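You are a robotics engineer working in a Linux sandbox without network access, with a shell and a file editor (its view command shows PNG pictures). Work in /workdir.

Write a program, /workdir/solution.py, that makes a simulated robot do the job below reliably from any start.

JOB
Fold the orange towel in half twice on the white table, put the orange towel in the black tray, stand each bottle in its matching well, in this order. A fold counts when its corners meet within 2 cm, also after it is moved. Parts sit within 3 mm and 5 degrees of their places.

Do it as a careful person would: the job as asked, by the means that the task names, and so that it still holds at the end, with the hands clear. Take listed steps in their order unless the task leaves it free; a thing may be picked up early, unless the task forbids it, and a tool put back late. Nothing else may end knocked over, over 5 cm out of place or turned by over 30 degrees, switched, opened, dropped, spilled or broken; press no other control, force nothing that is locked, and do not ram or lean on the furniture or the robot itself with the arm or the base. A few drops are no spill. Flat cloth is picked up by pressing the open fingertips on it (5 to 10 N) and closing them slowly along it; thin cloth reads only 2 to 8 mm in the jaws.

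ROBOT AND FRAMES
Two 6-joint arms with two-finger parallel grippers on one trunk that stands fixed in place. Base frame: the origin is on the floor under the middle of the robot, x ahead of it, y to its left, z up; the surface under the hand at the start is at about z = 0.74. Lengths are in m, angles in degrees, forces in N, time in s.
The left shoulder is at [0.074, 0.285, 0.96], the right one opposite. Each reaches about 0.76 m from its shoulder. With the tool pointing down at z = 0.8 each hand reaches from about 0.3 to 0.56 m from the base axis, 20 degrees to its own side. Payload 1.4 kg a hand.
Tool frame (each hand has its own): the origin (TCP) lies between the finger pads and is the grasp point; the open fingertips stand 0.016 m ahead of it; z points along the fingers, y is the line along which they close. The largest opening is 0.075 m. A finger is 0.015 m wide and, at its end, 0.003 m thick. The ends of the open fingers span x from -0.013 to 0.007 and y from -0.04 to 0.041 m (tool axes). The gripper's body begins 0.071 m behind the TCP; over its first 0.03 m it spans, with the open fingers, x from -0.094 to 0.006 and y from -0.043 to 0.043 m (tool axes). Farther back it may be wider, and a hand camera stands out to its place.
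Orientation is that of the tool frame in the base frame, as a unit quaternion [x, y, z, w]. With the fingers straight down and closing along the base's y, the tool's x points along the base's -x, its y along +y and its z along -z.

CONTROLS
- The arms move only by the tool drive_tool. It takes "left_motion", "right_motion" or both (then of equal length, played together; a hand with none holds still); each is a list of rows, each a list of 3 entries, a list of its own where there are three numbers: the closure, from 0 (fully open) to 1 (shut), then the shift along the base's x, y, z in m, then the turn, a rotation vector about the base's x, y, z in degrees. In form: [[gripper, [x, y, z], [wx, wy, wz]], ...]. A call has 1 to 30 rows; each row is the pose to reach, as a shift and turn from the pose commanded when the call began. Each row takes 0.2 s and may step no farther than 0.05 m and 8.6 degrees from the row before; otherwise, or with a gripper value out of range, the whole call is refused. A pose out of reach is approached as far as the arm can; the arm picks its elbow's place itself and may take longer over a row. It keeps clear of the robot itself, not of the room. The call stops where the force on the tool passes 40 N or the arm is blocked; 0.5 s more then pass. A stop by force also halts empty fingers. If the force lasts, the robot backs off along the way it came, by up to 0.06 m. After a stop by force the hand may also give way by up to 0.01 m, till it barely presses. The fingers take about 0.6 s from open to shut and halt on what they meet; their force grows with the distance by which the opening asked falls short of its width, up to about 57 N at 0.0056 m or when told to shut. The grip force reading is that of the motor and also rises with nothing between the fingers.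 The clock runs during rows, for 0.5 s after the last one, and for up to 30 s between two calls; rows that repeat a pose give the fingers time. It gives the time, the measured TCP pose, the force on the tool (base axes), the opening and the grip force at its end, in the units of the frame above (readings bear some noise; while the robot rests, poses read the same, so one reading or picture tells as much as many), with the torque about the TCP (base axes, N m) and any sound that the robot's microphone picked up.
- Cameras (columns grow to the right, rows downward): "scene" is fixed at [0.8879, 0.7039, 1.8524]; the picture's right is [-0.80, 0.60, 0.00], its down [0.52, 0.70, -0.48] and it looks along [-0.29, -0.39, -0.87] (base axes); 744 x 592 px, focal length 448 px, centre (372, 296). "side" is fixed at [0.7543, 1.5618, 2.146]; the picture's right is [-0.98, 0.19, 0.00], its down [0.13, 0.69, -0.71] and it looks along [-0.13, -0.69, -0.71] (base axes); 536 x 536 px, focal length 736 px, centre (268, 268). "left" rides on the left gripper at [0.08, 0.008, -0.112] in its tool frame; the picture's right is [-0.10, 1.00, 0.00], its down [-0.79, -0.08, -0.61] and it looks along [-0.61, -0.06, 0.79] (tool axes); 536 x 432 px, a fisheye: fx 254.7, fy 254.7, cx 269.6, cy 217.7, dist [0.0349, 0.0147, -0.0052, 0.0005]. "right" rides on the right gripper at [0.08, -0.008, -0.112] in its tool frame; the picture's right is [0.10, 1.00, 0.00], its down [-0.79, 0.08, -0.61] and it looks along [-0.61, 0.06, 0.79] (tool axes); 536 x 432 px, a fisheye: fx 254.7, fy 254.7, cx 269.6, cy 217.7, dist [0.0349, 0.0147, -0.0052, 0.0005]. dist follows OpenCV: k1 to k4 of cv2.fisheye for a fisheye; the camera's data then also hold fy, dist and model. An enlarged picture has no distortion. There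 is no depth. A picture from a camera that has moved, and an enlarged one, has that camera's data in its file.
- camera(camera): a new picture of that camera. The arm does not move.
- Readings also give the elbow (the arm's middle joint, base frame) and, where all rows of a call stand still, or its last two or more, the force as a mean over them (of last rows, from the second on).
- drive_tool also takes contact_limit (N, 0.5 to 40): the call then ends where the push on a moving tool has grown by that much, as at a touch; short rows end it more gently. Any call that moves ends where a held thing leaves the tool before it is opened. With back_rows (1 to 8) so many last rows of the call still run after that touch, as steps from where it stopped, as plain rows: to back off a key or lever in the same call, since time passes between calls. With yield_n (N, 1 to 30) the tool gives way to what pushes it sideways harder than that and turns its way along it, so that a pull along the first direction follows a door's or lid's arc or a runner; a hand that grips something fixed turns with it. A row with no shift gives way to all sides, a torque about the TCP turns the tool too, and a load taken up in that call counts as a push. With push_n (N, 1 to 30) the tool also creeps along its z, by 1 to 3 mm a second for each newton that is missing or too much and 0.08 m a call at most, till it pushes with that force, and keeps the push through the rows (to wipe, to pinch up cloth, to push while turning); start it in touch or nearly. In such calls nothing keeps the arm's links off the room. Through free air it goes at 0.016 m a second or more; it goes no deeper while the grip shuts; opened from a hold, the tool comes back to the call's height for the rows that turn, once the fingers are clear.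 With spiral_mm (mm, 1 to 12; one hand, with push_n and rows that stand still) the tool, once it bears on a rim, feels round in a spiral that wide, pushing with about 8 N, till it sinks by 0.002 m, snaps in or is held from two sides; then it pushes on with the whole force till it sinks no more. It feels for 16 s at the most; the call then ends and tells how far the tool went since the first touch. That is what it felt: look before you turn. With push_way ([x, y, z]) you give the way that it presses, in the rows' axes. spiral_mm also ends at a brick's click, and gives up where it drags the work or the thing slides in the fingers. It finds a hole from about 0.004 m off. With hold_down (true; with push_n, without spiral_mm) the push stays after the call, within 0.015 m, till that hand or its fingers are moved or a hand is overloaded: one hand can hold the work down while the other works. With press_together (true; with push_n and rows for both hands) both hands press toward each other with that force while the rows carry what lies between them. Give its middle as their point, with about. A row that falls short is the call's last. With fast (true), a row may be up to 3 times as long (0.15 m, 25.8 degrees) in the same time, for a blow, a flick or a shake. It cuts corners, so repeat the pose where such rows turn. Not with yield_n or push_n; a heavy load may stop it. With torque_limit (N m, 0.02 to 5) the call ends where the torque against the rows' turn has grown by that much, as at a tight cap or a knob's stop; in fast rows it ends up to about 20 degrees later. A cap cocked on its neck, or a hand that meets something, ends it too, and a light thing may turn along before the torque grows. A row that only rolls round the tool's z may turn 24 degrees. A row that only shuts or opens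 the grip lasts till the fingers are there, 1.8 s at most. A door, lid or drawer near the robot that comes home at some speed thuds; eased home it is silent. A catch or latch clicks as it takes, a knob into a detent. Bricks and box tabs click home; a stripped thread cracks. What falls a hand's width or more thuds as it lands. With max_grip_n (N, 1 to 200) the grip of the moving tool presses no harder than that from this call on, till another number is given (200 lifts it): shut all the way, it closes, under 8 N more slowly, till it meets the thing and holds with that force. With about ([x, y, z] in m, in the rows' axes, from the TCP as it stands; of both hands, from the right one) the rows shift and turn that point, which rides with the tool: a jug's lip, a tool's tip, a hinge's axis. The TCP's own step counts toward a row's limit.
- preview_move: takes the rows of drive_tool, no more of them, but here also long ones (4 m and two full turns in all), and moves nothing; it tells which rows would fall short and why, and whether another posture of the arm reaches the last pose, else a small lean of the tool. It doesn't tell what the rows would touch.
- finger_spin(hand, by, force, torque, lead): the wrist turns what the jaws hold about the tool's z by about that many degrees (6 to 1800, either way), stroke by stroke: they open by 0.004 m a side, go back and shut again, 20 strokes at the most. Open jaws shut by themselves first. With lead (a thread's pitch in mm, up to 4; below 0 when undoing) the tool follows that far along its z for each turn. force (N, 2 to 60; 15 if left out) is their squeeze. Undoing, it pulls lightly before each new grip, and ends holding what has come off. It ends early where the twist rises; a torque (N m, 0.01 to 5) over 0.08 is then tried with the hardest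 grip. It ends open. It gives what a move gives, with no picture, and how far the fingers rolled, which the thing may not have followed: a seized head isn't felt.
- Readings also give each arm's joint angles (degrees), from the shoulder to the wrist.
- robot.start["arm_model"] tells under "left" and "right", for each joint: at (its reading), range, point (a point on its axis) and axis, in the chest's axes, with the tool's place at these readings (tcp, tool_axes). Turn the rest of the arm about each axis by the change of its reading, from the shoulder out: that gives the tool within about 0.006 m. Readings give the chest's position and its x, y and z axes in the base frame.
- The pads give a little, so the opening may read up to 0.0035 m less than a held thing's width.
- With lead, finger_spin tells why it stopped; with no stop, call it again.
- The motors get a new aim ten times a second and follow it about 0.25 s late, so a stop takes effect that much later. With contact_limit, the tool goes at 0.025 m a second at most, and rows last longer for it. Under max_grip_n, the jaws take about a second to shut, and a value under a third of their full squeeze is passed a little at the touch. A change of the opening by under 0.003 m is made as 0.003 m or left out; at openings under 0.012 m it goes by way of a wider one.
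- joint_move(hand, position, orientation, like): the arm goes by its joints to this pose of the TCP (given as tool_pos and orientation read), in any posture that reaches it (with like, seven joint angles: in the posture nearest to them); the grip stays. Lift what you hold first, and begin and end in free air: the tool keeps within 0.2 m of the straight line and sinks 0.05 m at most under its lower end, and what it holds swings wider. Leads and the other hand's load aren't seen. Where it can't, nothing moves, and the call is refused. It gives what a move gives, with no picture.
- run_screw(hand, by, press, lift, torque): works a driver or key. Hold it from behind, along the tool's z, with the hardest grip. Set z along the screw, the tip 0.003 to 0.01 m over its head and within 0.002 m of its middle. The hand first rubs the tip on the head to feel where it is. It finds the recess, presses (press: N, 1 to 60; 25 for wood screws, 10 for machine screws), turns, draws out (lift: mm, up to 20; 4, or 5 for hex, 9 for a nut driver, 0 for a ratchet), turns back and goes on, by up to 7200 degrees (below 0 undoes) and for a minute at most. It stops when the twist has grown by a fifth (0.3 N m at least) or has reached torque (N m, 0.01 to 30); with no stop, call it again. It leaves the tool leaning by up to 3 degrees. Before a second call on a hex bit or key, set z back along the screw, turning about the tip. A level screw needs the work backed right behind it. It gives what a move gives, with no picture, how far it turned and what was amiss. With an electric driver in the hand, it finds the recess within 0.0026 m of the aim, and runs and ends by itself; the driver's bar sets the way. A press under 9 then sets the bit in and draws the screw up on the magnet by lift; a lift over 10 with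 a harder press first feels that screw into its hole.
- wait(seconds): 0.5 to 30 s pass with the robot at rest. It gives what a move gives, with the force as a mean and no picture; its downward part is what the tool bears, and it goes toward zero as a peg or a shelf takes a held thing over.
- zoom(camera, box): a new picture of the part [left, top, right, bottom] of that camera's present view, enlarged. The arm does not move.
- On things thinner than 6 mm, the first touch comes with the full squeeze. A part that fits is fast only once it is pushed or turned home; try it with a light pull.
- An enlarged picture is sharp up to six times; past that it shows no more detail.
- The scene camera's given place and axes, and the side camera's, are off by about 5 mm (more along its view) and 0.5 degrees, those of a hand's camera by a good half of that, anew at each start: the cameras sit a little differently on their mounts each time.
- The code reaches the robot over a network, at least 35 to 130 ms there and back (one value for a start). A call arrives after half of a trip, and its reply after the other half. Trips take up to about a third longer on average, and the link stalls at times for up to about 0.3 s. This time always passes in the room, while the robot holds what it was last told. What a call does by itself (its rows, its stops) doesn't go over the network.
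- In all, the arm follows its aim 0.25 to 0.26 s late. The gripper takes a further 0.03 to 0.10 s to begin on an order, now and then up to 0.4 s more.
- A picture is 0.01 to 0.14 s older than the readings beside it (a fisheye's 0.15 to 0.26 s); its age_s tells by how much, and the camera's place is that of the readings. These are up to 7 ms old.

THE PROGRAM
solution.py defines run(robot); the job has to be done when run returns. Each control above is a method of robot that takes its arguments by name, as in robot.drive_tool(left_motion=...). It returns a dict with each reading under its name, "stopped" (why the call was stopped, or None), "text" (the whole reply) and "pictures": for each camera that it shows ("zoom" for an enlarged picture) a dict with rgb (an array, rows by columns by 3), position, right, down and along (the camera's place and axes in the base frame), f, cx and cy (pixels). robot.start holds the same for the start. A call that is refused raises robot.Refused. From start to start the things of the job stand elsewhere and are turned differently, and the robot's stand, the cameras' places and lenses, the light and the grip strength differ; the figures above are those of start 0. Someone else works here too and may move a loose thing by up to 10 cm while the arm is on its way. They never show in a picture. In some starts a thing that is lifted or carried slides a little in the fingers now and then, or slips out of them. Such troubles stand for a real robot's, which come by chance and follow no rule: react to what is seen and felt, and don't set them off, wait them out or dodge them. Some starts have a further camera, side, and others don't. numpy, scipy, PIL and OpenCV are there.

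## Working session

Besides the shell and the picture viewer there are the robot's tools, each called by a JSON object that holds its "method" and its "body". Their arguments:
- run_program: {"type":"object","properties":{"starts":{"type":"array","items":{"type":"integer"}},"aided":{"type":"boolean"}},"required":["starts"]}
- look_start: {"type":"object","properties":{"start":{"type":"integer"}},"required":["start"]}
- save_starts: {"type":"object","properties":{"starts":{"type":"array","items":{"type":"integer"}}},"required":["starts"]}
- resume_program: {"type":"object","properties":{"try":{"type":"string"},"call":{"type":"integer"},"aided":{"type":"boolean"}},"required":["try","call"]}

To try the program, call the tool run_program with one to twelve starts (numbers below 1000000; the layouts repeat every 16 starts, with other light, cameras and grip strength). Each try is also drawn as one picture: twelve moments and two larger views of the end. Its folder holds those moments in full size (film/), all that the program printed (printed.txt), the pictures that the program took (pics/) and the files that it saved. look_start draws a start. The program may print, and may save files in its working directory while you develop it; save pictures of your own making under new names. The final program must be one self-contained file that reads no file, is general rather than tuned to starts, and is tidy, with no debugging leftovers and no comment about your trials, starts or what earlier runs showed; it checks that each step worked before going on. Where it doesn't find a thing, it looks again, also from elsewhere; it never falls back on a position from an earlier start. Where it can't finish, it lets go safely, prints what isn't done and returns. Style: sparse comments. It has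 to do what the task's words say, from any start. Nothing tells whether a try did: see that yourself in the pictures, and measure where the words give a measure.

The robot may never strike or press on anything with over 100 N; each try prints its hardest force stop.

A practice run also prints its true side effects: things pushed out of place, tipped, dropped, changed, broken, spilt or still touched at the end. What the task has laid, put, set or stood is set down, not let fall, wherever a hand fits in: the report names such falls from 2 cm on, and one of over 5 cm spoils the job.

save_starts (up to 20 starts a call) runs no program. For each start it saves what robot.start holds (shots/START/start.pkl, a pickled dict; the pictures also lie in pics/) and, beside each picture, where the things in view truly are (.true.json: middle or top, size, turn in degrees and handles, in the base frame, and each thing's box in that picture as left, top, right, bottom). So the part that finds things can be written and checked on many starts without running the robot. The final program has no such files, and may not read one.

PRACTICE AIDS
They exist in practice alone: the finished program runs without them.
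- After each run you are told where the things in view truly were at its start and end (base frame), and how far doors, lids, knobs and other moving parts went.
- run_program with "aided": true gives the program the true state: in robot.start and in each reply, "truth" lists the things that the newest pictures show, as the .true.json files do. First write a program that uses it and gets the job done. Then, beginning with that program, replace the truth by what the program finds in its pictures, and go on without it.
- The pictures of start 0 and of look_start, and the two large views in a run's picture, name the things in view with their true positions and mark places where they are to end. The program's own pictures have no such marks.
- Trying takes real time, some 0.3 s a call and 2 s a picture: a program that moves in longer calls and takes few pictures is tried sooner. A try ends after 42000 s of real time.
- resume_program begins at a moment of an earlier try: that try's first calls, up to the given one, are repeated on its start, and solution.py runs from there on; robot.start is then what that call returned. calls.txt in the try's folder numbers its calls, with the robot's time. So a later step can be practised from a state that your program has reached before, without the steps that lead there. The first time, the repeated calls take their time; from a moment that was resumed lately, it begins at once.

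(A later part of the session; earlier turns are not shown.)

```bash
cd /workdir && ls && wc -l src/* && cat dev/mk.sh && cat src/f_*.py
```

```text
dev
pics
runs
shots
solution.py
src
start0
    95 src/a_geometry.py
   130 src/b_view.py
   245 src/c_things.py
   306 src/d_arm.py
   264 src/e_cloth.py
   517 src/f_towel.py
   411 src/g_bottles.py
    58 src/h_run.py
  2026 total
#!/bin/bash
# mk.sh [stage] : dev build (with dev/s_STAGE.py as entry) ; mk.sh final : the program without logging
cd /workdir
if [ "$1" = final ]; then
  cat src/[a-h]_*.py | grep -v '^ *LOG(' > solution.py
else
  cat src/[a-h]_*.py dev/dbg2.py > solution.py
  [ -n "$1" ] && cat dev/s_$1.py >> solution.py
fi
python3 -m py_compile solution.py && rm -rf __pycache__ && wc -l solution.py
SLACK = [a + b for a in (0, 180) for b in range(-45, 46, 15)]
Hold = namedtuple('Hold', 'inset bite bank opening yaw tilt faces hem beyond')
HOLDS_BY_LAYERS = {1: (Hold(0.024, 0.022, 4, 0.068, 0, -20, ONE_LAYER, 0.039, (0.0025, -0.013)),
                       Hold(0.024, 0.022, 4, 0.068, 0, -20, ONE_LAYER, 0.039, (-0.004, -0.008))),
                   2: (Hold(0.02, 0.018, 22, 0.075, 0, 28, ROLLED, 0.0, (0.003, 0.0)),
                       Hold(0.03, 0.027, 12, 0.072, -180, 28, TWO_LAYERS, 0.05, (0.0225, 0.006)))}


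def carry(rig, paths, step):
    arrived = rig.together(paths, step)
    if any(arm.width < 0.001 for arm in paths):
        raise Setback('the towel left the fingers')
    if not arrived:
        raise Setback('the arms were held up')


class HeldEdge:
    """The near edge of the towel, held by its two corners and folded away from the robot.

    A loose corner is pinched up into a hem, which uses up some of its length and springs open when it is let go.
    The first fold is laid a little to one side, as its outer layer loses length in the second.
    """

    def __init__(self, rig, tray, right, left, layers):
        self.rig, self.tray, self.layers, self.corners = rig, tray, layers, {rig.right: right, rig.left: left}
        self.sign, self.holds = {rig.right: 1, rig.left: -1}, dict(zip(self.corners, HOLDS_BY_LAYERS[layers]))
        self.across, self.thick = heading(left.tip - right.tip), 0.005 * layers - 0.001
        self.span, self.slack, self.inset, self.tilt, self.grips = SIDE / layers, 0.006, {}, {}, {}
        for arm, hold in self.holds.items():
            offset = hold.bite * way(self.across - 90) + self.sign[arm] * hold.inset * way(self.across)
            self.grips[arm] = offset, grip_rot(arm, self.corners[arm].tip + offset, self.across + hold.yaw, (0, -10, 10),
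                                               leaning(self.across - 90, hold.bank), hold.tilt)
        self.reachable = all(rot is not None for _, rot in self.grips.values())

    def take(self):
        """Grips both corners, notes how far in from the sides the fingers have shut, and gives the edge's middle."""
        left, tips = self.rig.left, []
        left.travel(*left.eased(at(self.corners[left].tip + [0.02, 0.02], TABLE + 0.15), self.grips[left][1]))
        for arm, corner in self.corners.items():
            tip, grip = scoop(arm, corner, *self.grips[arm], self.holds[arm].opening, corner_near, self.holds[arm].faces)
            self.tilt[arm] = math.degrees(math.asin(arm.rot[:2, 2] @ way(self.across + self.holds[arm].yaw)))
            self.inset[arm] = (grip - tip + self.grips[arm][0]) / 2 @ way(self.across) * self.sign[arm] - 0.002
            tips.append(tip)
        if self.layers == 2:
            self.span = (tips[1] - tips[0]) @ way(self.across)
        LOG('insets', list(self.inset.values()), dist(*tips), self.across, list(self.tilt.values()))
        LOG('snap', self.rig, at(sum(tips) / 2, 0.77), 0.04 + self.span / 2)
        return sum(tips) / 2

    def pose(self, arm, lower, short, height, bank, across):
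        """The pose that holds a corner so far short of its lower one, and so high."""
        hold, ahead = self.holds[arm], way(across - 90)
        flap = at((SIDE / 2 - short) * ahead, height)
        point = at(lower - SIDE / 2 * ahead + self.sign[arm] * self.inset[arm] * way(across), arm.floor) + flap - hold.hem * unit(flap)
        return arm.eased(point, leaning(across - 90, bank) @ tool_rot(across + hold.yaw, self.tilt[arm]))

    def move(self, legs, step=0.03):
        carry(self.rig, {arm: [leg[arm] for leg in legs] for arm in self.sign}, step)

    def sweep(self, middle, *legs, across=90):
        """Moves the edge through legs of (short, height, bank), as measured from the middle of the far edge."""
        self.move([{arm: self.pose(arm, middle - sign * (self.span - self.slack) / 2 * way(across), *leg, across)
                    for arm, sign in self.sign.items()} for leg in legs])

    def lower_corners(self, middle):
        """The free corners as each hand sees its own, and the heading of their edge; None if they lie badly."""
        lower = {}
        for arm, sign in self.sign.items():
            guess, out = middle - [0, sign * self.span / 2], way(-45 * sign)
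            shape = Shape.find(arm.look(), guess, 0.15, arm.floor + self.thick)
            good = [c.tip for c in (shape.corners + [shape.extreme(out)] if shape else [])
                    if (c.clean > 0.4 or self.layers > 1) and c.out @ out > 0.85 and dist(c.tip, guess) < 0.08]
            LOG('lower', arm.hand, guess, shape and [(c.tip, c.clean) for c in shape.corners if dist(c.tip, guess) < 0.09])
            if not good:
                return None
            lower[arm] = max(good, key=lambda tip: tip @ out)
        edge = lower[self.rig.left] - lower[self.rig.right]
        LOG('edge', np.linalg.norm(edge), heading(edge))
        return (lower, heading(edge)) if abs(np.linalg.norm(edge) - self.span) < 0.02 * self.layers and abs(heading(edge) - 90) < 10 * self.layers else None

    def land(self, lower, across):
        """Sets the held corners down on the free ones, along a path that brings the fold no farther than its place."""
        sag, ahead = {arm: np.zeros(3) for arm in lower}, way(across - 90)

        def over(short, height):
            slack = np.array([0, max(0, self.span - dist(*lower.values()))]) / 2
            return {arm: self.pose(arm, tip + (self.holds[arm].beyond - self.sign[arm] * slack) @ way([across - 90, across]) + sag[arm][:2],
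                                   short, height + 1.5 * self.thick + sag[arm][2], -30, across) for arm, tip in lower.items()}

        for legs in ([(0.085, 0.104)], [(0.064, 0.099), (0.043, 0.069), (0.03, 0.044)]):
            self.move([over(*leg) for leg in legs], 0.015)
            sag = {arm: arm.aim - arm.pos for arm in lower}
        for arm, sign in self.sign.items():
            view = self.tray.hide_wells(arm.look()) if arm is self.rig.right else arm.look()
            seen = corner_near(view, lower[arm], way(across - 90 - 45 * sign), arm.floor + self.holds[arm].faces, 0.025)
            LOG('lower', arm.hand, None if seen is None else 1000 * (seen - lower[arm]), 1000 * (arm.aim - arm.pos))
            lower[arm] = lower[arm] if seen is None else seen
        self.move([over(0.019, 0.024), over(0.011, 0.012)], 0.01)
        LOG('tips', [(1000 * (arm.tips - at(tip, arm.floor)), round(arm.width, 4), round(math.degrees(math.asin(arm.rot[:2, 2] @ ahead))), round(self.tilt[arm])) for arm, tip in lower.items()])
        LOG('snap', self.rig, at(sum(lower.values()) / 2 - 0.08 * ahead, 0.77), 0.05 + self.span / 2)
        self.unroll({arm: tip + sag[arm][:2] for arm, tip in lower.items() if self.holds[arm].hem}, across, sag)
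        for arm in lower:
            if not self.holds[arm].hem:
                arm.open(0.018 + self.thick, 4)
                arm.follow([arm.eased(arm.aim + at(out * ahead, rise), arm.aim_rot, about=np.zeros(3))
                            for out, rise in ((0.019, 0.012), (0.026, 0.06))], 0.02)
        LOG('snap', self.rig, at(sum(lower.values()) / 2 - 0.08 * ahead, 0.77), 0.05 + self.span / 2)

    def unroll(self, lower, across, sag):
        """Lets go so that the nearer finger flips the hem open."""
        ahead, width = way(across - 90), 0.04

        def pose(arm, short, height):
            hold = self.holds[arm]
            rot, inward = tool_rot(across + hold.yaw, self.tilt[arm]), hold.beyond[1] + self.sign[arm] * self.inset[arm]
            point = at(lower[arm] - short * ahead + inward * way(across), arm.floor + 0.01 * (self.layers - 1) + height + sag[arm][2])
            return arm.eased(point, rot, about=TIPS - np.sign(rot[:2, 1] @ ahead) * np.array([0, width / 2, 0]))

        for arm in lower:
            arm.grip = np.linspace(1, closure(width), 6)
        self.rig.play({arm: arm.steps([pose(arm, 0.066, 0.018)], count=4) + [pose(arm, 0.066, 0.018)] * 3 for arm in lower}, max_grip_n=200)
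        legs = (0.058, 0.019), (0.043, 0.026), (0.025, 0.031), (0.005, 0.031), (0.0, 0.06)
        self.rig.together({arm: [pose(arm, *leg) for leg in legs] for arm in lower}, 0.01)

    def stroking(self, arm, tip, short, height, bank, across):
        point = at(tip + np.array([-short, 0.02 * self.sign[arm]]) @ way([across - 90, across]), arm.floor + height)
        return arm.eased(point, leaning(across - 90, bank) @ tool_rot(across + self.holds[arm].yaw, self.tilt[arm]))

    def smooth(self, corners, across):
        """Strokes out the kinks that the fingers have left in the corners."""
        top = 2 * self.thick
        legs = [(0.045, top + 0.06), (0.045, top + 0.01), (0.012, top + 0.005)] + [(0.012, top / 2 - 0.012)] * 2 + [(0.012, top + 0.1)]
        for arm in corners:
            arm.grip = 1.0
        self.rig.together({arm: [self.stroking(arm, tip, *leg, 0, across) for leg in legs] for arm, tip in corners.items()}, 0.015)

    def iron(self, corners, across):
        """Runs the shut fingers close over the top layer and out to its corners, which opens a hem."""
        top = 2 * LAYER + 0.004
        for arm in reversed(corners):
            arm.travel(*self.stroking(arm, corners[arm], 0.125, top + 0.05, -25, across), 0)
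        for legs in ([(0.115, 0.02)], [(0.11, 0), (0.035, 0), (0.015, 0.006), (0, 0.012), (0, 0.1)]):
            sag = {arm: arm.aim - arm.pos for arm in corners}
            self.rig.together({arm: [self.stroking(arm, tip + sag[arm][:2], short, top + rise + sag[arm][2], -25, across) for short, rise in legs]
                               for arm, tip in corners.items()}, 0.008)

    def neaten(self, corners, across):
        """Smooths the corners, works on the top layer while it falls short, and gives what it still lacks."""
        self.smooth(corners, across)
        for left in (2, 1, 0):
            self.rig.right.park()
            if self.layers == 2:
                return square_up(self.rig.left, corners[self.rig.left], across)
            gap = 0.0
            for arm, sign in self.sign.items():
                corners[arm], short = ledges(self.rig.left, corners[arm], way([across - 90, across - 90 - 90 * sign]), 2)
                gap = max(gap, short[0])
            if gap < 0.013 or not left:
                return gap
            self.iron(corners, across)

    def shake_out(self, end):
        """Hangs the towel up and lays it down again, brushing the table so that the far edge trails."""
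        self.sweep(end, (0.05, 0.28, 0), (-0.05, 0.385, 0))
        self.rig.wait()
        LOG('snap', self.rig, at(end, 0.93), 0.28)
        LOG('hands', [1000 * arm.tips for arm in self.sign])
        self.sweep(end, (-0.03, 0.352, 0), (0.06, 0.338, 0), (0.095, 0.3, 0), (0.135, 0.25, 0))

    def fold(self, end):
        """Draws the towel in till the middle of its far edge lies here, folds it over and gives the gap between its corners."""
        self.sweep(self.take() + SIDE * way(self.across - 90), (SIDE - 0.015, 0.06, 15), across=self.across)
        self.sweep(end, (0.15, 0.16, 12), (0.165, 0.24, 5))
        for attempt in range(3 if self.layers == 1 else 1):
            if attempt:
                self.shake_out(end)
            LOG('snap', self.rig, at(end - [0.08, 0], 0.83), 0.1 + self.span / 2)
            self.sweep(end, (0.175, 0.185, 0), (0.125, 0.128, -15) if self.layers == 1 else (0.112, 0.116, -15))
            lower = self.lower_corners(end)
            if lower:
                self.land(*lower)
                return self.neaten(*lower)
        raise Setback('the towel did not lie down straight')


class TowelJob:
    """Spreads the towel beside the tray, folds it twice and lays it in the tray."""

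    def __init__(self, rig, tray):
        self.rig, self.tray, self.table = rig, tray, Table(tray)
        self.brink = self.table.low[0] + 0.025
        self.low = np.array([max(self.brink + 0.04, 0.31), tray.middle[1] + TRAY_HALF[1] + 0.05])
        self.least = np.array([max(self.brink + 0.01, 0.26), self.low[1] - 0.035])
        self.middle, self.folds, self.doubled, self.hoists, self.loose = self.low + SIDE / 2, 0, False, 0, 45
        self.gap, self.pulls = 0.0, 70

    def survey(self, half=0.2):
        """Looks at the towel from above; again if it was seen only in part or at a slant, or not at all."""
        shape, points = None, self.middle + box_rim(np.array([half, half]), 3)
        for shift in ([0, 0], [0.15, 0], [0, 0.2], [0, -0.25], [0.2, 0.2]):
            view, first = self.rig.left.overlook(at(points, TABLE)), shape is None
            shape = Shape.find(view, points.mean(0), table=self.table) or shape
            if shape is None:
                points = self.low + SIDE / 2 + shift + box_rim(np.array([0.2, 0.2]), 3)
            elif first and shape.area > 0.75 * SIDE ** 2 and any(c.clean < 0.3 and shape.masked(c.tip) for c in shape.quad.values()):
                points = np.concatenate([tip + box_rim(np.array([0.02, 0.02]), 1) for tip in shape.oblong()[0]])
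            elif first and (shape.hidden.mean() > 0.15 or shape.hidden[shape.rim[:, 0] < shape.middle[0]].any()
                            or shape.area < 0.065 and dist(view.pos[:2], shape.middle) > 0.16):
                points = (shape.rim + unit(shape.rim - shape.middle) * (0.06 * shape.hidden[:, None] + 0.01))[::15]
            else:
                break
        if shape is None:
            raise Setback('the towel is not to be seen')
        self.middle = shape.middle
        LOG('shape', shape)
        return shape

    def ready(self, shape):
        """Whether the towel lies flat with its near corners where the hands can take them."""
        right, left, base = shape.quad['NR'], shape.quad['NL'], self.rig.right.kin.base
        return (shape.flat and abs(heading(left.tip - right.tip) - 90) < 22 and right.tip[1] > self.low[1] - 0.042
                and min(right.tip[0], left.tip[0]) > max(self.brink, 0.275)
                and dist(right.tip, base) < 0.572 and HeldEdge(self.rig, self.tray, right, left, 1).reachable)

    def tip_rot(self, corner):
        """How the left hand takes the towel at a point of its rim; None where it can't, as beside the tray or over the table's edge."""
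        if corner.tip[0] > max(self.brink - 0.005, 0.22) and self.tray.gap(corner.tip - 0.02 * corner.out) > 0.03:
< truncated lines 256-298 >
...+ self.tautening(shape, pulled, False) if nearly else []
        for name, corner, goal in itertools.chain(pulls, self.unfurling(shape, pulled)):
            if (goal > self.least).all() and self.tip_rot(corner) is not None:
                LOG('pull', (0.0, name, corner, self.within_reach(goal)))
                return name, corner, self.within_reach(goal)
        return 'C', Corner(shape.middle, way(0), 0.0, 180.0), self.low + SIDE / 2

    def grab(self, corner, misses):
        """Pinches a corner with the left hand, farther in if it is ragged or was missed; gives the hand's turn and how far in."""
        rot = self.tip_rot(corner)
        inset, *how = (0.015, 0.06, tip_near, 0.007) if corner.clean > 0.6 and not misses else (0.03 + 0.01 * min(misses, 3), 0.07, None, 1)
        pinch(self.rig.left, corner, -corner.out * inset, rot, *how)
        return rot, inset

    def drag(self, corner, goal, misses):
        arm, (rot, inset) = self.rig.left, self.grab(corner, misses)
        yaw = heading(-rot[:, 0])
        spin = np.clip(wrap(heading(goal - self.low - SIDE / 2) - heading(corner.out)), -45, 45)
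        spin = wrap(np.clip(wrap(yaw + spin - arm.radial(goal)), -90, 90) + arm.radial(goal) - yaw)
        start, end = arm.tips[:2], goal - way(heading(corner.out) + spin) * inset
        path = [arm.eased(at(start + (end - start) * t, arm.floor + 0.03), turn(UP, spin * t) @ rot) for t in (0.25, 0.5, 0.75, 1)]
        arm.follow(path + [arm.eased(at(end, arm.floor + 0.012), path[-1][1])], 0.03)
        let_go(arm)

    def untuck(self, shape, name):
        """Lifts an edge beyond a corner that is turned under, so that this falls out, and sets it down with the corner trailing."""
        arm, opposite, ends = self.rig.left, shape.neighbour(name, 2), [shape.neighbour(name, k) for k in (1, 3)]
        missing = sum(ends) - opposite
        gone = shape.nearest(missing) - missing
        for end in sorted(ends, key=lambda end: -unit(end - missing) @ gone):
            back = unit(end - missing)
            hang = float(np.clip(2 * gone @ back + 0.025, 0.08, 0.15))
            edge = Corner(shape.nearest(missing + (hang + 0.02) * back), unit(end - opposite), 0.0, 180.0)
            rot = self.tip_rot(edge)
            if rot is not None:
                break
        LOG('pull', (0.0, 'untuck', edge, missing))
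        grip = pinch(arm, edge, -0.018 * edge.out, rot, 0.055, None, 1)[1]
        legs = (-0.2, 0.1, 0.5), (-0.5, 0.3, 1.1), (-0.5, 0.3, 1.1), (-0.3, 0.42, 0.8), (0, 0.53, 0.5), (0.22, 0.6, 0.17)
        arm.follow([arm.eased(at(grip + hang * (far * back - inward * edge.out), arm.floor + hang * height), rot) for far, inward, height in legs], 0.02)
        LOG('snap', self.rig, at(grip, 0.78), 0.17)
        let_go(arm)
        corner = self.survey().corner(heading(0.6 * edge.out - back))
        LOG('pull', (0.0, 'freed', corner, missing))
        self.drag(corner._replace(clean=1.0), self.within_reach(missing + 0.03 * unit(missing - opposite)), 0)

    def hoist(self, shape, misses):
        """Hangs the towel from a corner, so that its layers fall apart, and lays it down trailing."""
        corners = [shape.corner(out) for out in np.roll((45, 315, 135, 225), -self.hoists)]
        corners = [corner for corner in corners if self.tip_rot(corner) is not None] + [Corner(shape.middle, way(0), 0.0, 180.0)]
        corner = max(corners, key=lambda corner: corner.clean > 0.6)
        LOG('pull', (0.0, 'hoist', corner, self.low))
        arm, rot, legs = self.rig.left, self.grab(corner, misses)[0], [(0.12, 0.2, 0.3), (0.25, 0.27, 0.47), (0.25, 0.27, 0.47)]
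        self.hoists += 1
        carry(self.rig, {arm: [arm.eased(at(self.low + leg[:2], TABLE + leg[2]), rot) for leg in legs]}, 0.035)
        LOG('snap', self.rig, at(self.low + [0.25, 0.27], 0.98), 0.3)
        legs = [(0.23, 0.26, 0.39), (0.16, 0.2, 0.27), (0.08, 0.12, 0.13), (0.03, 0.06, 0.035), (0.02, 0.05, 0.015)]
        arm.follow([arm.eased(at(self.low + leg[:2], arm.floor + leg[2]), rot) for leg in legs], 0.03)
        let_go(arm)
        self.middle, self.doubled = self.low + 0.18, False

    @staticmethod
    def tucked(streak):
        """The corner that has stayed short of its place through these pulls and shapes, though drawn taut twice, or None."""
        short = {name: min((sum(max(shape.lack(name, k), 0) for k in (1, 2, 3)) for _, shape in streak), default=0) for name in DIAGONALS}
        name = max(short, key=short.get)
        taut = sum(wrap(DIAGONALS.get(pull, 0) - DIAGONALS[name], 180) == 0 for pull, _ in streak)
        return name if short[name] > 0.055 and taut > 1 else None

    def spread(self):
        pulled, streak, misses, rumpled = [], [], 0, 0
        while self.pulls:
            self.pulls -= 1
            shape = self.survey(0.21 if pulled or self.hoists else 0.15)
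            if self.ready(shape):
                return shape.quad['NR'], shape.quad['NL']
            if not misses:
                streak = streak + [(pulled and pulled[-1] or 'C', shape)] if shape.area > 0.75 * SIDE ** 2 and not shape.flat else []
            rumpled = (rumpled + 1) * (shape.area < 0.72 * SIDE ** 2)
            name, corner, goal = self.next_pull(shape, pulled)
            tucked = self.tucked(streak)
            try:
                if self.doubled or rumpled > 9:
                    self.hoist(shape, misses)
                    pulled, rumpled = [], 0
                elif tucked:
                    pulled, streak = pulled + ['C'], []
                    self.untuck(shape, tucked)
                else:
                    self.drag(corner, goal, misses)
                    pulled.append(name)
                misses = 0
            except Setback as setback:
                LOG('setback', setback)
                let_go(self.rig.left)
                pulled, misses = pulled + [name] * (misses > 0), misses + 1
        raise Setback('the towel would not lie flat')

    def fold_across(self):
        right, left = self.spread()
        LOG('stage', 'fold1')
        self.fold(HeldEdge(self.rig, self.tray, right, left, 1), max(self.brink + 0.17, 0.42))

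    def fold(self, edge, far):
        end = np.array([far, self.low[1] + edge.span / 2])
        self.gap, self.middle = edge.fold(end), end - [SIDE / 4, 0]

    def measure(self):
        """The outline and its rectangle, if the towel lies as it should after the folds so far."""
        shape = self.survey(SIDE / self.folds / 3 + 0.05)
        box, full = shape.oblong()
        size = sorted([dist(box[0], box[1]), dist(box[0], box[3])])
        self.along = wrap(heading(max(box[1] - box[0], box[3] - box[0], key=np.linalg.norm)) + 45, 180) - 45
        LOG('oblong', size, full, heading(box[1] - box[0]))
        LOG('snap', self.rig, at(shape.middle, 0.75), SIDE / self.folds * 0.65)
        whole = [full > 0.8 and abs(size[0] - SIDE / 2) < 0.035 and abs(size[1] - long) < 0.025 + long / 12 for long in (SIDE, SIDE / 2)]
        if not whole[self.folds - 1]:
            self.folds, self.doubled = whole[0] + 2 * whole[1], not any(whole) and shape.area < 0.65 * SIDE ** 2
            raise Setback('the fold came out crooked')
        return shape, box

    def slide(self, arm, start, goal, spin, yaws=range(-120, 121, 10)):
        """Presses the open fingers on the middle of the folded towel and moves it along, turning it by spin."""
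        yaw = min(yaws, key=lambda a: max(abs(a - arm.radial(start)), abs(a + spin - arm.radial(goal(1)))))
        pose = lambda xy, z, share: arm.eased(at(xy, z), tool_rot(yaw + spin * share), 22)
        arm.travel(*pose(start, TABLE + 0.06, 0), MAX_OPEN)
        sag = (arm.aim - arm.pos)[:2]
        arm.follow([pose(start + sag, z, 0) for z in (TABLE + 0.035, TABLE - 0.006)], 0.008)
        LOG('press', 1000 * (arm.tips - at(start, TABLE)), rig_force(arm))
        shares = np.linspace(0, 1, 5 + int(abs(spin) / 6))[1:]
        arm.follow([pose(start + (goal(t) - start) * min(1, 2 * t) + sag, TABLE - 0.006, t) for t in shares], 0.015)
        arm.shift(UP * 0.06)
        self.middle = goal(1)

    def swivel(self, box):
        """Turns the strip till it points away from the robot."""
        along = self.along
        goal = lambda t: np.array([0.355 + SIDE / 2, self.low[1] + np.abs(way(along * (1 - t))) @ [SIDE / 4, SIDE / 2 + 0.02]])
        self.slide(self.rig.left, box.mean(0), goal, -along - np.clip(along / 4, -9, 9), along + np.array([-270, -90, 90, 270]))

    def fold_along(self):
        for _ in range(4):
            shape, box = self.measure()
            across = heading(box[1] - box[0])
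            if dist(box[0], box[1]) < dist(box[0], box[3]) and abs(across - 90) < 15 and box[:2, 0].min() > 0.32:
                edge = HeldEdge(self.rig, self.tray, shape.extreme(way(across + 135)), shape.extreme(way(across + 45)), 2)
                if edge.reachable:
                    LOG('stage', 'take2')
                    return self.fold(edge, max(self.brink + 0.15, 0.41))
            self.swivel(box)
        raise Setback('the strip could not be turned')

    def line_up(self, place):
        """Brings the folded towel to a place with its last fold towards the tray, and gives the middle of that fold.

        It is turned close by, where the hand stands upright and both fingers bear on it.
        """
        wanted, pivot = heading(self.tray.rot[:, 0]) + 135, np.array([max(self.brink + 0.14, 0.37), self.low[1] + 0.115])
        for left in range(6, -1, -1):
            shape, box = self.measure()
            LOG('order')
            middle = box.mean(0)
            self.loose = heading(max(box - middle, key=lambda v: v @ way(self.loose)))
            spin = wrap(wanted - self.loose)
            LOG('loose', self.loose, spin)
            if abs(spin) < 8 and dist(middle, place) < 0.02 or not left:
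                return Corner(shape.nearest(box[[0, 3]].mean(0)), unit(box[0] - box[1]), 0.0, 180.0)
            goal = pivot if abs(spin) > 25 else place + 0.006 * unit(place - middle)
            step = spin / math.ceil(abs(spin) / 115 + 1e-6)
            self.slide(self.rig.left, middle, lambda t: goal, step + np.clip(step / 4, -9, 9))
            self.loose += 0.9 * step

    def stow(self):
        """Takes the towel by its last fold and draws it low over the wells into the tray.

        The hand grips banked and then rights itself: the slack that this gives the upper layers keeps them from shifting.
        """
        arm, edge = self.rig.right, self.line_up(self.tray.place(0.005, TRAY_HALF[1] + 0.06 + SIDE / 4)[:2])
        self.rig.left.park()
        self.tray = find_tray(arm, self.tray)
        inward, into, offset = heading(-edge.out), heading(self.tray.rot[:, 1]), -0.024 * edge.out
        rot = grip_rot(arm, edge.tip + offset, inward - 90, bank=leaning(inward, 33), least=0)
        start = (at(scoop(arm, edge, offset, rot, MAX_OPEN, edge_near, ROLLED + 0.003)[1], 0) - self.tray.middle) @ self.tray.rot[:, 1]
        pose = lambda y, z, bank: arm.eased(at(self.tray.place(0.005, y), arm.floor + z), leaning(into, bank) @ tool_rot(into - 90))
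        end = BAY - SIDE / 4 + 0.026
        LOG('snap', self.rig, at(arm.tips[:2] + [0, 0.06], 0.76), 0.14)
        carry(self.rig, {arm: [pose(start - 0.005, 0.035, 10), pose(0.18, 0.066, -10), pose(0.125, 0.068, -20), pose(0.07, 0.066, -20)]}, 0.02)
        LOG('bank', round(math.degrees(math.asin(arm.rot[1, 2]))), round(1000 * (arm.tips[2] - TABLE)))
        LOG('snap', self.rig, at(arm.tips[:2] + [0, 0.06], 0.78), 0.16)
        self.middle = self.tray.middle[:2]
        carry(self.rig, {arm: [pose(0.04, 0.05, -27), pose(0, 0.03, -33), pose(-0.05, 0.022, -35), pose(end, 0.02, -35), pose(end, 0.014, -5)]}, 0.02)
        LOG('snap', self.rig, at(arm.tips[:2] + [0, 0.06], 0.76), 0.16)
        arm.grip = np.linspace(1, closure(0.045), 6)
        arm.follow([pose(end, 0.014, -5)] * 7 + [pose(end - 0.004, 0.035, 0), pose(end - 0.004, 0.08, 0), pose(end + 0.02, 0.16, 0)], 0.015, max_grip_n=200)

    def settle(self):
        """Checks that the towel lies within the tray's walls, slides it there if it does not, and checks its corners again."""
        arm = self.rig.right
        for left in (2, 1, 0):
            self.tray = find_tray(arm, self.tray)
            shape, bay = Shape.find(arm.look(), self.tray.middle, 0.35, TABLE + RIM, self.table), self.tray.place(0, BAY)[:2]
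            LOG('snap', self.rig, self.tray.place(0, BAY), 0.16)
            if shape is None or self.tray.gap(shape.middle) > 0.03:
                self.folds, self.middle = 2, self.low + SIDE / 2 if shape is None else shape.middle
                raise Setback('the towel is not in the tray')
            local = (shape.rim - bay) @ self.tray.rot[:2, :2]
            LOG('stowed', 1000 * local.min(0), 1000 * local.max(0), shape.area / SIDE ** 2, shape.oblong()[1])
            if (np.abs(local) < BAY_HALF + 0.008).all():
                across = heading(-self.tray.rot[:, 0])
                self.gap = square_up(arm, shape.extreme(way(across - 45)).tip, across)
                return
            start = bay + np.clip(shape.middle - bay, -0.06, 0.06)
            if left:
                self.slide(arm, start, lambda t: start + bay - shape.middle, 0)
        raise Setback('the towel hangs out of the tray')

    def lay_off(self):
        """Frees both hands after a setback; what they still hold is drawn out along the table, not dropped."""
        rig = self.rig
        for arm in (rig.right, rig.left):
            if arm.grip < 0.9 or arm.width < 0.001:
                let_go(arm)
                arm.park()
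        homes = {rig.right: self.low, rig.left: self.low + [0, SIDE / (1 + self.folds)]}
        holding = [arm for arm in homes if arm.grip > 0.9]
        if holding and self.folds < 2:
            legs = [(0.2, 0.3), (0.17, 0.17), (0, 0.06), (0, 0.015)] if max(arm.pos[2] for arm in holding) > TABLE + 0.1 else [(0, 0.015)]
            rig.together({arm: [arm.eased(at(homes[arm] + [x, 0], arm.floor + z), arm.aim_rot) for x, z in legs] for arm in holding})
        for arm in holding:
            arm.follow([(arm.aim + UP * (arm.floor + 0.02 + RIM * (self.tray.gap(arm.tips) < 0.02) - arm.tips[2]), arm.aim_rot)], 0.02)
            let_go(arm)
            arm.park()

    def work(self):
        """Folds and stows the towel, going back a step where one has failed; tells whether it lies in the tray."""
        for _ in range(7):
            try:
                for self.folds, step in list(enumerate((self.fold_across, self.fold_along, self.stow, self.settle)))[self.folds:]:
                    LOG('stage', step.__name__)
                    step()
                return True
            except Setback as setback:
                LOG('setback', setback)
                self.lay_off()
                if self.folds == 2 and self.tray.gap(self.middle) < 0.03:
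                    self.folds = 3
        return False
```

```bash
cd /workdir && cat src/e_*.py && cat src/h_*.py
```

```text
Corner = namedtuple('Corner', 'tip out clean opening')
DIAGONALS = {'NR': 225, 'NL': 135, 'FL': 45, 'FR': 315}
LAYER, SLIGHT = 0.006, 0.018
ONE_LAYER, TWO_LAYERS, ROLLED = np.array([[0.001, 0.005], [0.002, 0.008], [0.005, 0.01]])


class Shape:
    """The outline of the towel as it lies, running anticlockwise, and its corners."""
    STEP = 0.002

    def __init__(self, rim, hidden, area):
        self.rim, self.hidden, self.area = rim, hidden, area
        self.middle = (rim.min(0) + rim.max(0)) / 2
        self.corners = self._corners()

    @classmethod
    def find(cls, view, middle, half=0.42, z=TABLE + 0.005, table=None):
        cell = half / 220
        grid = at(lattice(middle[:2] - half, middle[:2] + half, cell), z)
        seen = (view.sample(view.clear, grid) > 0.5).astype(np.uint8)
        seen[[0, -1]], seen[:, [0, -1]] = 0, 0
        if table:
            seen[~table.holds(grid, -0.03)] = 0
        cloth = cv2.GaussianBlur(view.sample(view.tint('orange'), grid), (0, 0), 1.0) * seen > 0.5
        rims = cv2.findContours(cloth.astype(np.uint8), cv2.RETR_EXTERNAL, cv2.CHAIN_APPROX_NONE)[0]
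        rim = max(rims, key=cv2.contourArea, default=None)
        if rim is None or cv2.contourArea(rim) < 400:
            return None
        cols, rows = rim[::-1, 0].T
        points, hidden = grid[rows, cols, :2], cv2.erode(seen, np.ones((5, 5), np.uint8))[rows, cols] == 0
        points = (np.roll(points, 1, 0) + points + np.roll(points, -1, 0)) / 3
        run = np.concatenate([[0], np.cumsum(np.linalg.norm(np.diff(points, axis=0), axis=1))])
        even = np.stack([np.interp(np.arange(0, run[-1], cls.STEP), run, c) for c in (*points.T, hidden)], -1)
        return cls(even[:, :2], even[:, 2] > 0, cv2.contourArea(rim) * cell ** 2)

    def _corners(self):
        n = len(self.rim)
        back, ahead = (unit(np.roll(self.rim, k, 0) - self.rim) for k in (10, -10))
        bend = np.degrees(np.arctan2(back[:, 1] * ahead[:, 0] - back[:, 0] * ahead[:, 1], (back * ahead).sum(1))) % 360
        corners = []
        for i in np.flatnonzero((bend < 150) & (bend <= np.min([np.roll(bend, k) for k in range(-10, 11)], 0))):
            if self.hidden[np.arange(i - 6, i + 7) % n].any():
                continue
            arms, rough = [], 0.0
            for side in (-1, 1):
                index = (i + side * np.arange(3, 26)) % n
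                points = self.rim[index[~self.hidden[index]]]
                arms.append(unit(points[len(points) // 2:].mean(0) - points[:len(points) // 2].mean(0)))
                rough = max(rough, np.abs((points - points.mean(0)) @ [-arms[-1][1], arms[-1][0]]).max())
            opening = (heading(arms[0]) - heading(arms[1])) % 360
            clean = ramp(abs(opening - 88), 32, 10) * ramp(rough, 0.005, 0.0018)
            corners.append(Corner(self.rim[i], -way(heading(arms[1]) + opening / 2), float(clean), opening))
        return [corner for corner in corners if corner.opening < 160]

    def nearest(self, point):
        return self.rim[np.linalg.norm(self.rim - point, axis=1).argmin()]

    def masked(self, point):
        return (np.linalg.norm(self.rim[self.hidden] - point, axis=1) < 0.05).any()

    def extreme(self, out):
        """The part of the outline that lies farthest in one direction, as a corner."""
        reach = np.where(self.hidden, -9, self.rim @ out)
        return Corner(self.rim[reach > reach.max() - 0.003].mean(0), out, 0.0, 170.0)

    def corner(self, toward):
        """What serves best as the corner that points about this way."""
        out = way(toward)
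        return max(self.corners + [self.extreme(out)],
                   key=lambda c: c.clean + 0.4 * ramp(c.opening, 150, 100) + 0.8 * c.out @ out + 10 * c.tip @ out)

    def quad(self):
        return {name: self.corner(out) for name, out in DIAGONALS.items()}

    def neighbour(self, name, steps):
        """The tip of the corner that comes so many steps after this one."""
        names = list(DIAGONALS)
        return self.quad[names[names.index(name) + steps - 4]].tip

    def lack(self, name, steps):
        return SIDE * (1, 2 ** 0.5)[steps == 2] - dist(self.quad[name].tip, self.neighbour(name, steps))

    @property
    def flat(self):
        """Whether it shows four square corners a full side apart, with straight edges between them."""
        corners = list(self.quad.values())
        return all(a.clean > 0.25 and abs(dist(a.tip, b.tip) - SIDE) < 0.033 and self.strays(b.tip, a.tip) < 0.017
                   for a, b in zip(corners, corners[1:] + corners[:1]))

    def oblong(self):
        """The corners of the least rectangle round it, near right, near left, far left, far right, and how full that is."""
        middle, size, spin = cv2.minAreaRect(self.rim.astype(np.float32))
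        box = cv2.boxPoints((middle, size, spin)).astype(float)
        return np.array([box[(box @ way(out)).argmax()] for out in (225, 135, 45, 315)]), self.area / (size[0] * size[1])

    def strays(self, a, b):
        """How far the outline departs from the straight line, on its way from one point to another."""
        i, j = (np.linalg.norm(self.rim - p, axis=1).argmin() for p in (a, b))
        index = np.arange(i, i + (j - i) % len(self.rim) + 1) % len(self.rim)
        return np.abs((self.rim[index] - a) @ way(heading(b - a) + 90))[~self.hidden[index]].max(initial=0)


def tip_near(view, guess, out, z, radius, band=1.0):
    """The outermost bit of towel around a point, or None where the towel does not end there; z gives its lower and upper face."""
    grid = lattice(guess - radius, guess + radius, 0.001)
    around = (np.linalg.norm(grid - guess, axis=-1) < radius) & (np.abs((grid - guess) @ [-out[1], out[0]]) < band)
    cloth = np.all([view.sample(view.tint('orange'), at(grid, level)) > 0.5 for level in z], 0) & around
    count, labels, stats, _ = cv2.connectedComponentsWithStats(cv2.morphologyEx(cloth.astype(np.uint8), cv2.MORPH_OPEN, np.ones((3, 3), np.uint8)))
    if count < 2 or stats[1:, cv2.CC_STAT_AREA].max() < 30:
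        return None
    points = grid[labels == 1 + stats[1:, cv2.CC_STAT_AREA].argmax()]
    reach = points @ out
    tip = points[reach > reach.max() - 0.0012].mean(0)
    return tip if dist(tip, guess) < radius - 0.004 and view.sample(view.clear, at([tip + 0.004 * out], z[1]))[0] > 0.5 else None


def edge_near(view, guess, out, z, radius):
    """Where the towel ends on the line through a point."""
    seen = tip_near(view, guess, out, z, radius, 0.004)
    return None if seen is None else guess + out * ((seen - guess) @ out)


def corner_near(view, guess, out, z, radius):
    """Where the outermost edges of a corner would meet, whichever layer they belong to."""
    guess = tip_near(view, guess, out, z, radius)
    if guess is None:
        return None
    sides = way(heading(out) + np.array([45, -45]))
    edges = [edge_near(view, guess - 0.022 * other, side, z, 0.025) for side, other in (sides, sides[::-1])]
    return guess + sum(side * ((edge - guess) @ side) for side, edge in zip(sides, edges) if edge is not None)


def ledge(view, tip, side, other, z, deepest):
    """How far the top layer's edge lies in from the outline on one side of a corner; an edge is sharper than a wrinkle."""
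    depths, rows = np.arange(0, deepest, 0.0005), np.arange(0.016, 0.036, 0.001)
    light, sharp = np.log(view.rgb[..., 0] + 0.05), 0
    for slope in np.arange(-0.5, 0.51, 0.05):
        line = tip - rows[:, None, None] * (other + slope * side) - (depths[:, None] - 0.022 * slope) * side
        near, far = (view.sample(light, at(line - gap * side, z)) - view.sample(light, at(line + gap * side, z)) for gap in (0.0012, 0.0036))
        sharp = np.maximum(sharp, np.percentile(near - far / 3, 25, axis=0))
    return depths[sharp > 0.07].max(initial=0.0015) - 0.0015


def ledges(arm, tip, sides, layers):
    """Looks at a corner of so many layers; gives its place and what its top layer lacks on each of its two sides."""
    view, z = arm.peer(tip), arm.floor + LAYER * layers
    LOG('view', 'peer', view, tip, heading(sides.sum(0)), layers // 2, arm.floor)
    seen = corner_near(view, tip, unit(sides.sum(0)), [z, z], 0.07)
    if seen is None:
        LOG('gap', np.full(2, -1))
        return tip, np.zeros(2)
    short = np.array([ledge(view, seen, *sides, z, 0.05), ledge(view, seen, *sides[::-1], z, 0.028)])
    LOG('gap', 1000 * short)
    return seen, short


def grip_rot(arm, point, yaw, slack=(0,), bank=np.eye(3), least=-20):
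    """A turn of the hand that reaches the table here and closes about across yaw, or None."""
    best = (-1e9, None)
    for off, tilt in itertools.product(slack, range(least, 43, 4)):
        rot = bank @ tool_rot(yaw + off, tilt)
        margin = min(arm.margin(at(point, z) - rot @ TIPS, rot) for z in (TABLE - 0.012, TABLE + 0.05))
        score = min(margin, 25) - 0.1 * abs(tilt) - 0.1 * abs(wrap(off, 180)) - 0.01 * abs(wrap(yaw + off - arm.radial(point)))
        best = max(best, (score, rot, margin), key=lambda b: b[0])
    return best[1] if best[2] > 14 else None


def pinch(arm, corner, offset, rot, width, locate, within=0.003, faces=ONE_LAYER):
    """Presses the open fingertips down at an offset from a corner of the towel and shuts them along the table.

    Gives the corner and where the fingers met. The corner is measured anew close by, unless it is too ragged for that (locate is None).
    """
    if rot is None:
        raise Setback('the towel is out of reach')
    drop = abs(rot[2, 1]) * width / 2
    pose = lambda xy, z: (at(xy, z + drop + abs(rot[2, 0]) * TIP_HALF) - rot @ TIPS, rot)
    hover = corner.tip + offset - 0.015 * rot[:2, 0]
    arm.travel(*arm.eased(at(hover, TABLE + 0.1), rot), width)
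    arm.follow([arm.eased(at(hover, TABLE + 0.05 + drop), rot, 12)], 0.03)
    view = arm.look()
    seen = locate and locate(view, corner.tip, corner.out, arm.floor + faces, 0.045)
    tip = corner.tip if seen is None else seen
    beyond, *inside = view.sample(view.tint('orange'), at(tip - corner.out * np.array([[-0.035], [0.02], [0.04], [0.06]]), TABLE))
    if max(inside) < 0.5 or locate and beyond > 0.5:
        raise Setback('the towel is not where it was')
    LOG('hover', arm.hand, 1000 * (tip - corner.tip))
    give = float(np.clip(0.06 * dist(tip, arm.kin.base) ** 2, 0.005, 0.012))
    aim, deep = tip + offset + (arm.aim - arm.pos)[:2], np.clip(arm.floor, TABLE - 0.003, TABLE + 0.003) - give - 0.001
    for attempt in range(4):
        arm.follow([pose(aim, deep + 0.04)], 0.02)
        arm.follow([pose(aim, deep)], 0.008)
        view = locate and arm.look()
        if abs(arm.lowest - TABLE) > 0.03:
            raise Setback('the hand did not get down to the table')
        arm.floor = arm.lowest
        seen = locate and locate(view, tip, corner.out, arm.floor + faces, 0.03)
        tip = tip if seen is None else seen
        miss = tip + offset - arm.tips[:2]
        LOG('touch', arm.hand, 'floor', arm.floor, 'miss', 1000 * miss, seen is None, rig_force(arm))
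        if attempt == 3 or np.linalg.norm(miss) < within and arm.floor - deep > give / 2:
            break
        aim, deep = aim + miss, min(arm.floor - give, TABLE)
        arm.shift(UP * (arm.floor + 0.025 - deep))
    wanted = 8 if drop < 0.003 else 3
    if arm.force[2] > wanted + 5:
        deep = max(deep, arm.floor - max(0.003, (arm.floor - deep) * (wanted + 3) / arm.force[2]))
    for _ in range(3):
        if arm.force[2] > wanted:
            break
        deep, before = deep - 0.004, arm.floor
        arm.follow([pose(aim, deep)])
        arm.floor = arm.lowest
        if before - arm.floor < 0.0015:
            break
    shut = arm.shut_along([pose(aim, deep - drop * ramp(row, 0.5, 10)) for row in range(1, 14)], 3, max_grip_n=40)
    grip = arm.tips[:2]
    LOG('shut', arm.hand, 1000 * (arm.tips - at(tip + offset, arm.floor)), rig_force(arm))
    arm.follow([pose(aim, arm.floor + 0.025 - drop)], 0.02)
    LOG('held', arm.hand, arm.width)
    if not shut or arm.width < 0.001:
        raise Setback('the fingers did not catch the towel')
    return tip, grip


def scoop(arm, corner, offset, rot, width, locate, faces):
    """A pinch with a banked hand, tried up to three times, each a little otherwise."""
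    if rot is None:
        raise Setback('the towel is out of reach')
    closing = rot[:2, 1] * math.copysign(1, rot[:2, 1] @ offset)
    for left, deeper, bank in ((2, 0, 0), (1, 0.003, -2), (0, 0, 2)):
        try:
            return pinch(arm, corner, offset + deeper * closing, leaning(heading(closing), bank) @ rot, width, locate, faces=faces)
        except Setback as setback:
            LOG('setback', setback)
            let_go(arm)
            if not left:
                raise


def let_go(arm, width=0.04, back=np.zeros(2)):
    arm.open(width, max_grip_n=200)
    arm.shift(at(back, 0.015))
    arm.travel(*arm.eased(at(arm.tips, TABLE + 0.12), arm.aim_rot))


def square_up(arm, tip, across):
    """While the top one of four layers falls short at the loose corner, pinches it up alone and carries it out; gives what it lacks."""
    sides, floor = way([across - 90, across]), arm.floor
    for width in (0.032, 0.034, 0.036, 0.034, None):
        tip, short = ledges(arm, tip, sides, 4)
        if np.linalg.norm(short) < SLIGHT or not width:
            return np.linalg.norm(short)
        spot = Corner(tip - (short + [0.016, 0.032]) @ sides, sides[0], 0.0, 180.0)
        legs = (0 * short, 0.014), (short + [0.002, 0.005], 0.014), (short + [0, 0.001], -0.002)
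        with contextlib.suppress(Setback):
            pinch(arm, spot, np.zeros(2), tool_rot(across - 90, 10), width, None, 1)
            if arm.width < 0.005:
                arm.follow([(arm.aim + at(by @ sides, rise), arm.aim_rot) for by, rise in legs], 0.01)
            LOG('snap', arm.rig, at(spot.tip, 0.77), 0.1)
        let_go(arm)
        arm.floor = floor


def find_tray(arm, known=None):
    """Looks for the tray where it was last seen, else all over the table."""
    middle = known.middle[:2] if known else np.array([0.4, -0.1])
    for shift in ([0, 0], [0, 0.06], [0.08, 0], [-0.08, 0], [0, -0.1], [0.1, 0.1], [-0.08, 0.1]):
        view = arm.overlook(at(middle + shift + box_rim(TRAY_HALF + (0 if known else 0.03), 3), TABLE + RIM / 2))
        tray = Tray.find(view, known and known.colours)
        if tray:
            return tray.levelled()
    raise Setback('the tray is not to be seen')


def true_arms(rig):
    """Finds the offsets of both arms' joints from several views of the tray, and gives the tray."""
    arms, sights = [rig.right, rig.left], []
    rig.left.park()
    tray = find_tray(rig.right)

    def misfit(x):
        level, rows = turn(UP, x[14]), [x[:12] / 0.03, x[14:]]
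        for i, read, middle, rot in sights:
            pos, turned = arms[i].kin.offset_pose(*read, x[6 * i:6 * i + 6])
            rows += [(pos + turned @ middle - at(x[12:14], TABLE + RIM)) / 0.003,
                     cv2.Rodrigues(turned @ rot @ level.T)[0].ravel() / [0.01, 0.01, 0.005]]
        return np.concatenate(rows)

    x = np.concatenate([np.zeros(12), tray.middle[:2], [0.0]])
    for i, arm in enumerate(arms):
        for pose in arm.vantages(tray.outline, 5):
            arm.travel(*pose, MAX_OPEN)
            seen = Tray.find(arm.look(), tray.colours)
            LOG('tray', arm.hand, seen and 1000 * seen.middle, seen and Rot.from_matrix(seen.rot).as_rotvec(degrees=True))
            if seen:
                sights.append((i, arm.read, (seen.middle - arm.pos) @ arm.rot, arm.rot.T @ seen.rot))
                x = least_squares(misfit, x, loss='soft_l1', f_scale=2).x
                arm.correct(x[6 * i:6 * i + 6])
        arm.park()
    rig.right.correct(x[:6])
    tray = Tray(at(x[12:14], TABLE + RIM), x[14], tray.colours)
    LOG('offsets', np.degrees(x[:6]), np.degrees(x[6:12]), 1000 * x[12:14], x[14], np.abs(misfit(x)).mean())
    LOG('keep', rig, tray)
    return tray


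def run(robot):
    rig, undone = Rig(robot), ['fold the towel and put it in the tray', 'stand the bottles in their wells']
    try:
        towel = TowelJob(rig, true_arms(rig))
        if towel.work():
            del undone[0]
            LOG('stage', 'bottles')
            undone = [f'stand the {colour} bottle in its well' for colour in BottleJob(rig, towel.tray, towel.table).stand_all()]
            if towel.gap > 0.02:
                undone.append('make the corners of the towel meet')
    except Setback as setback:
        print('Stopped:', setback)
    for arm in (rig.right, rig.left):
        arm.park()
    print('Not done: ' + '; '.join(undone) if undone else 'Done.')
```

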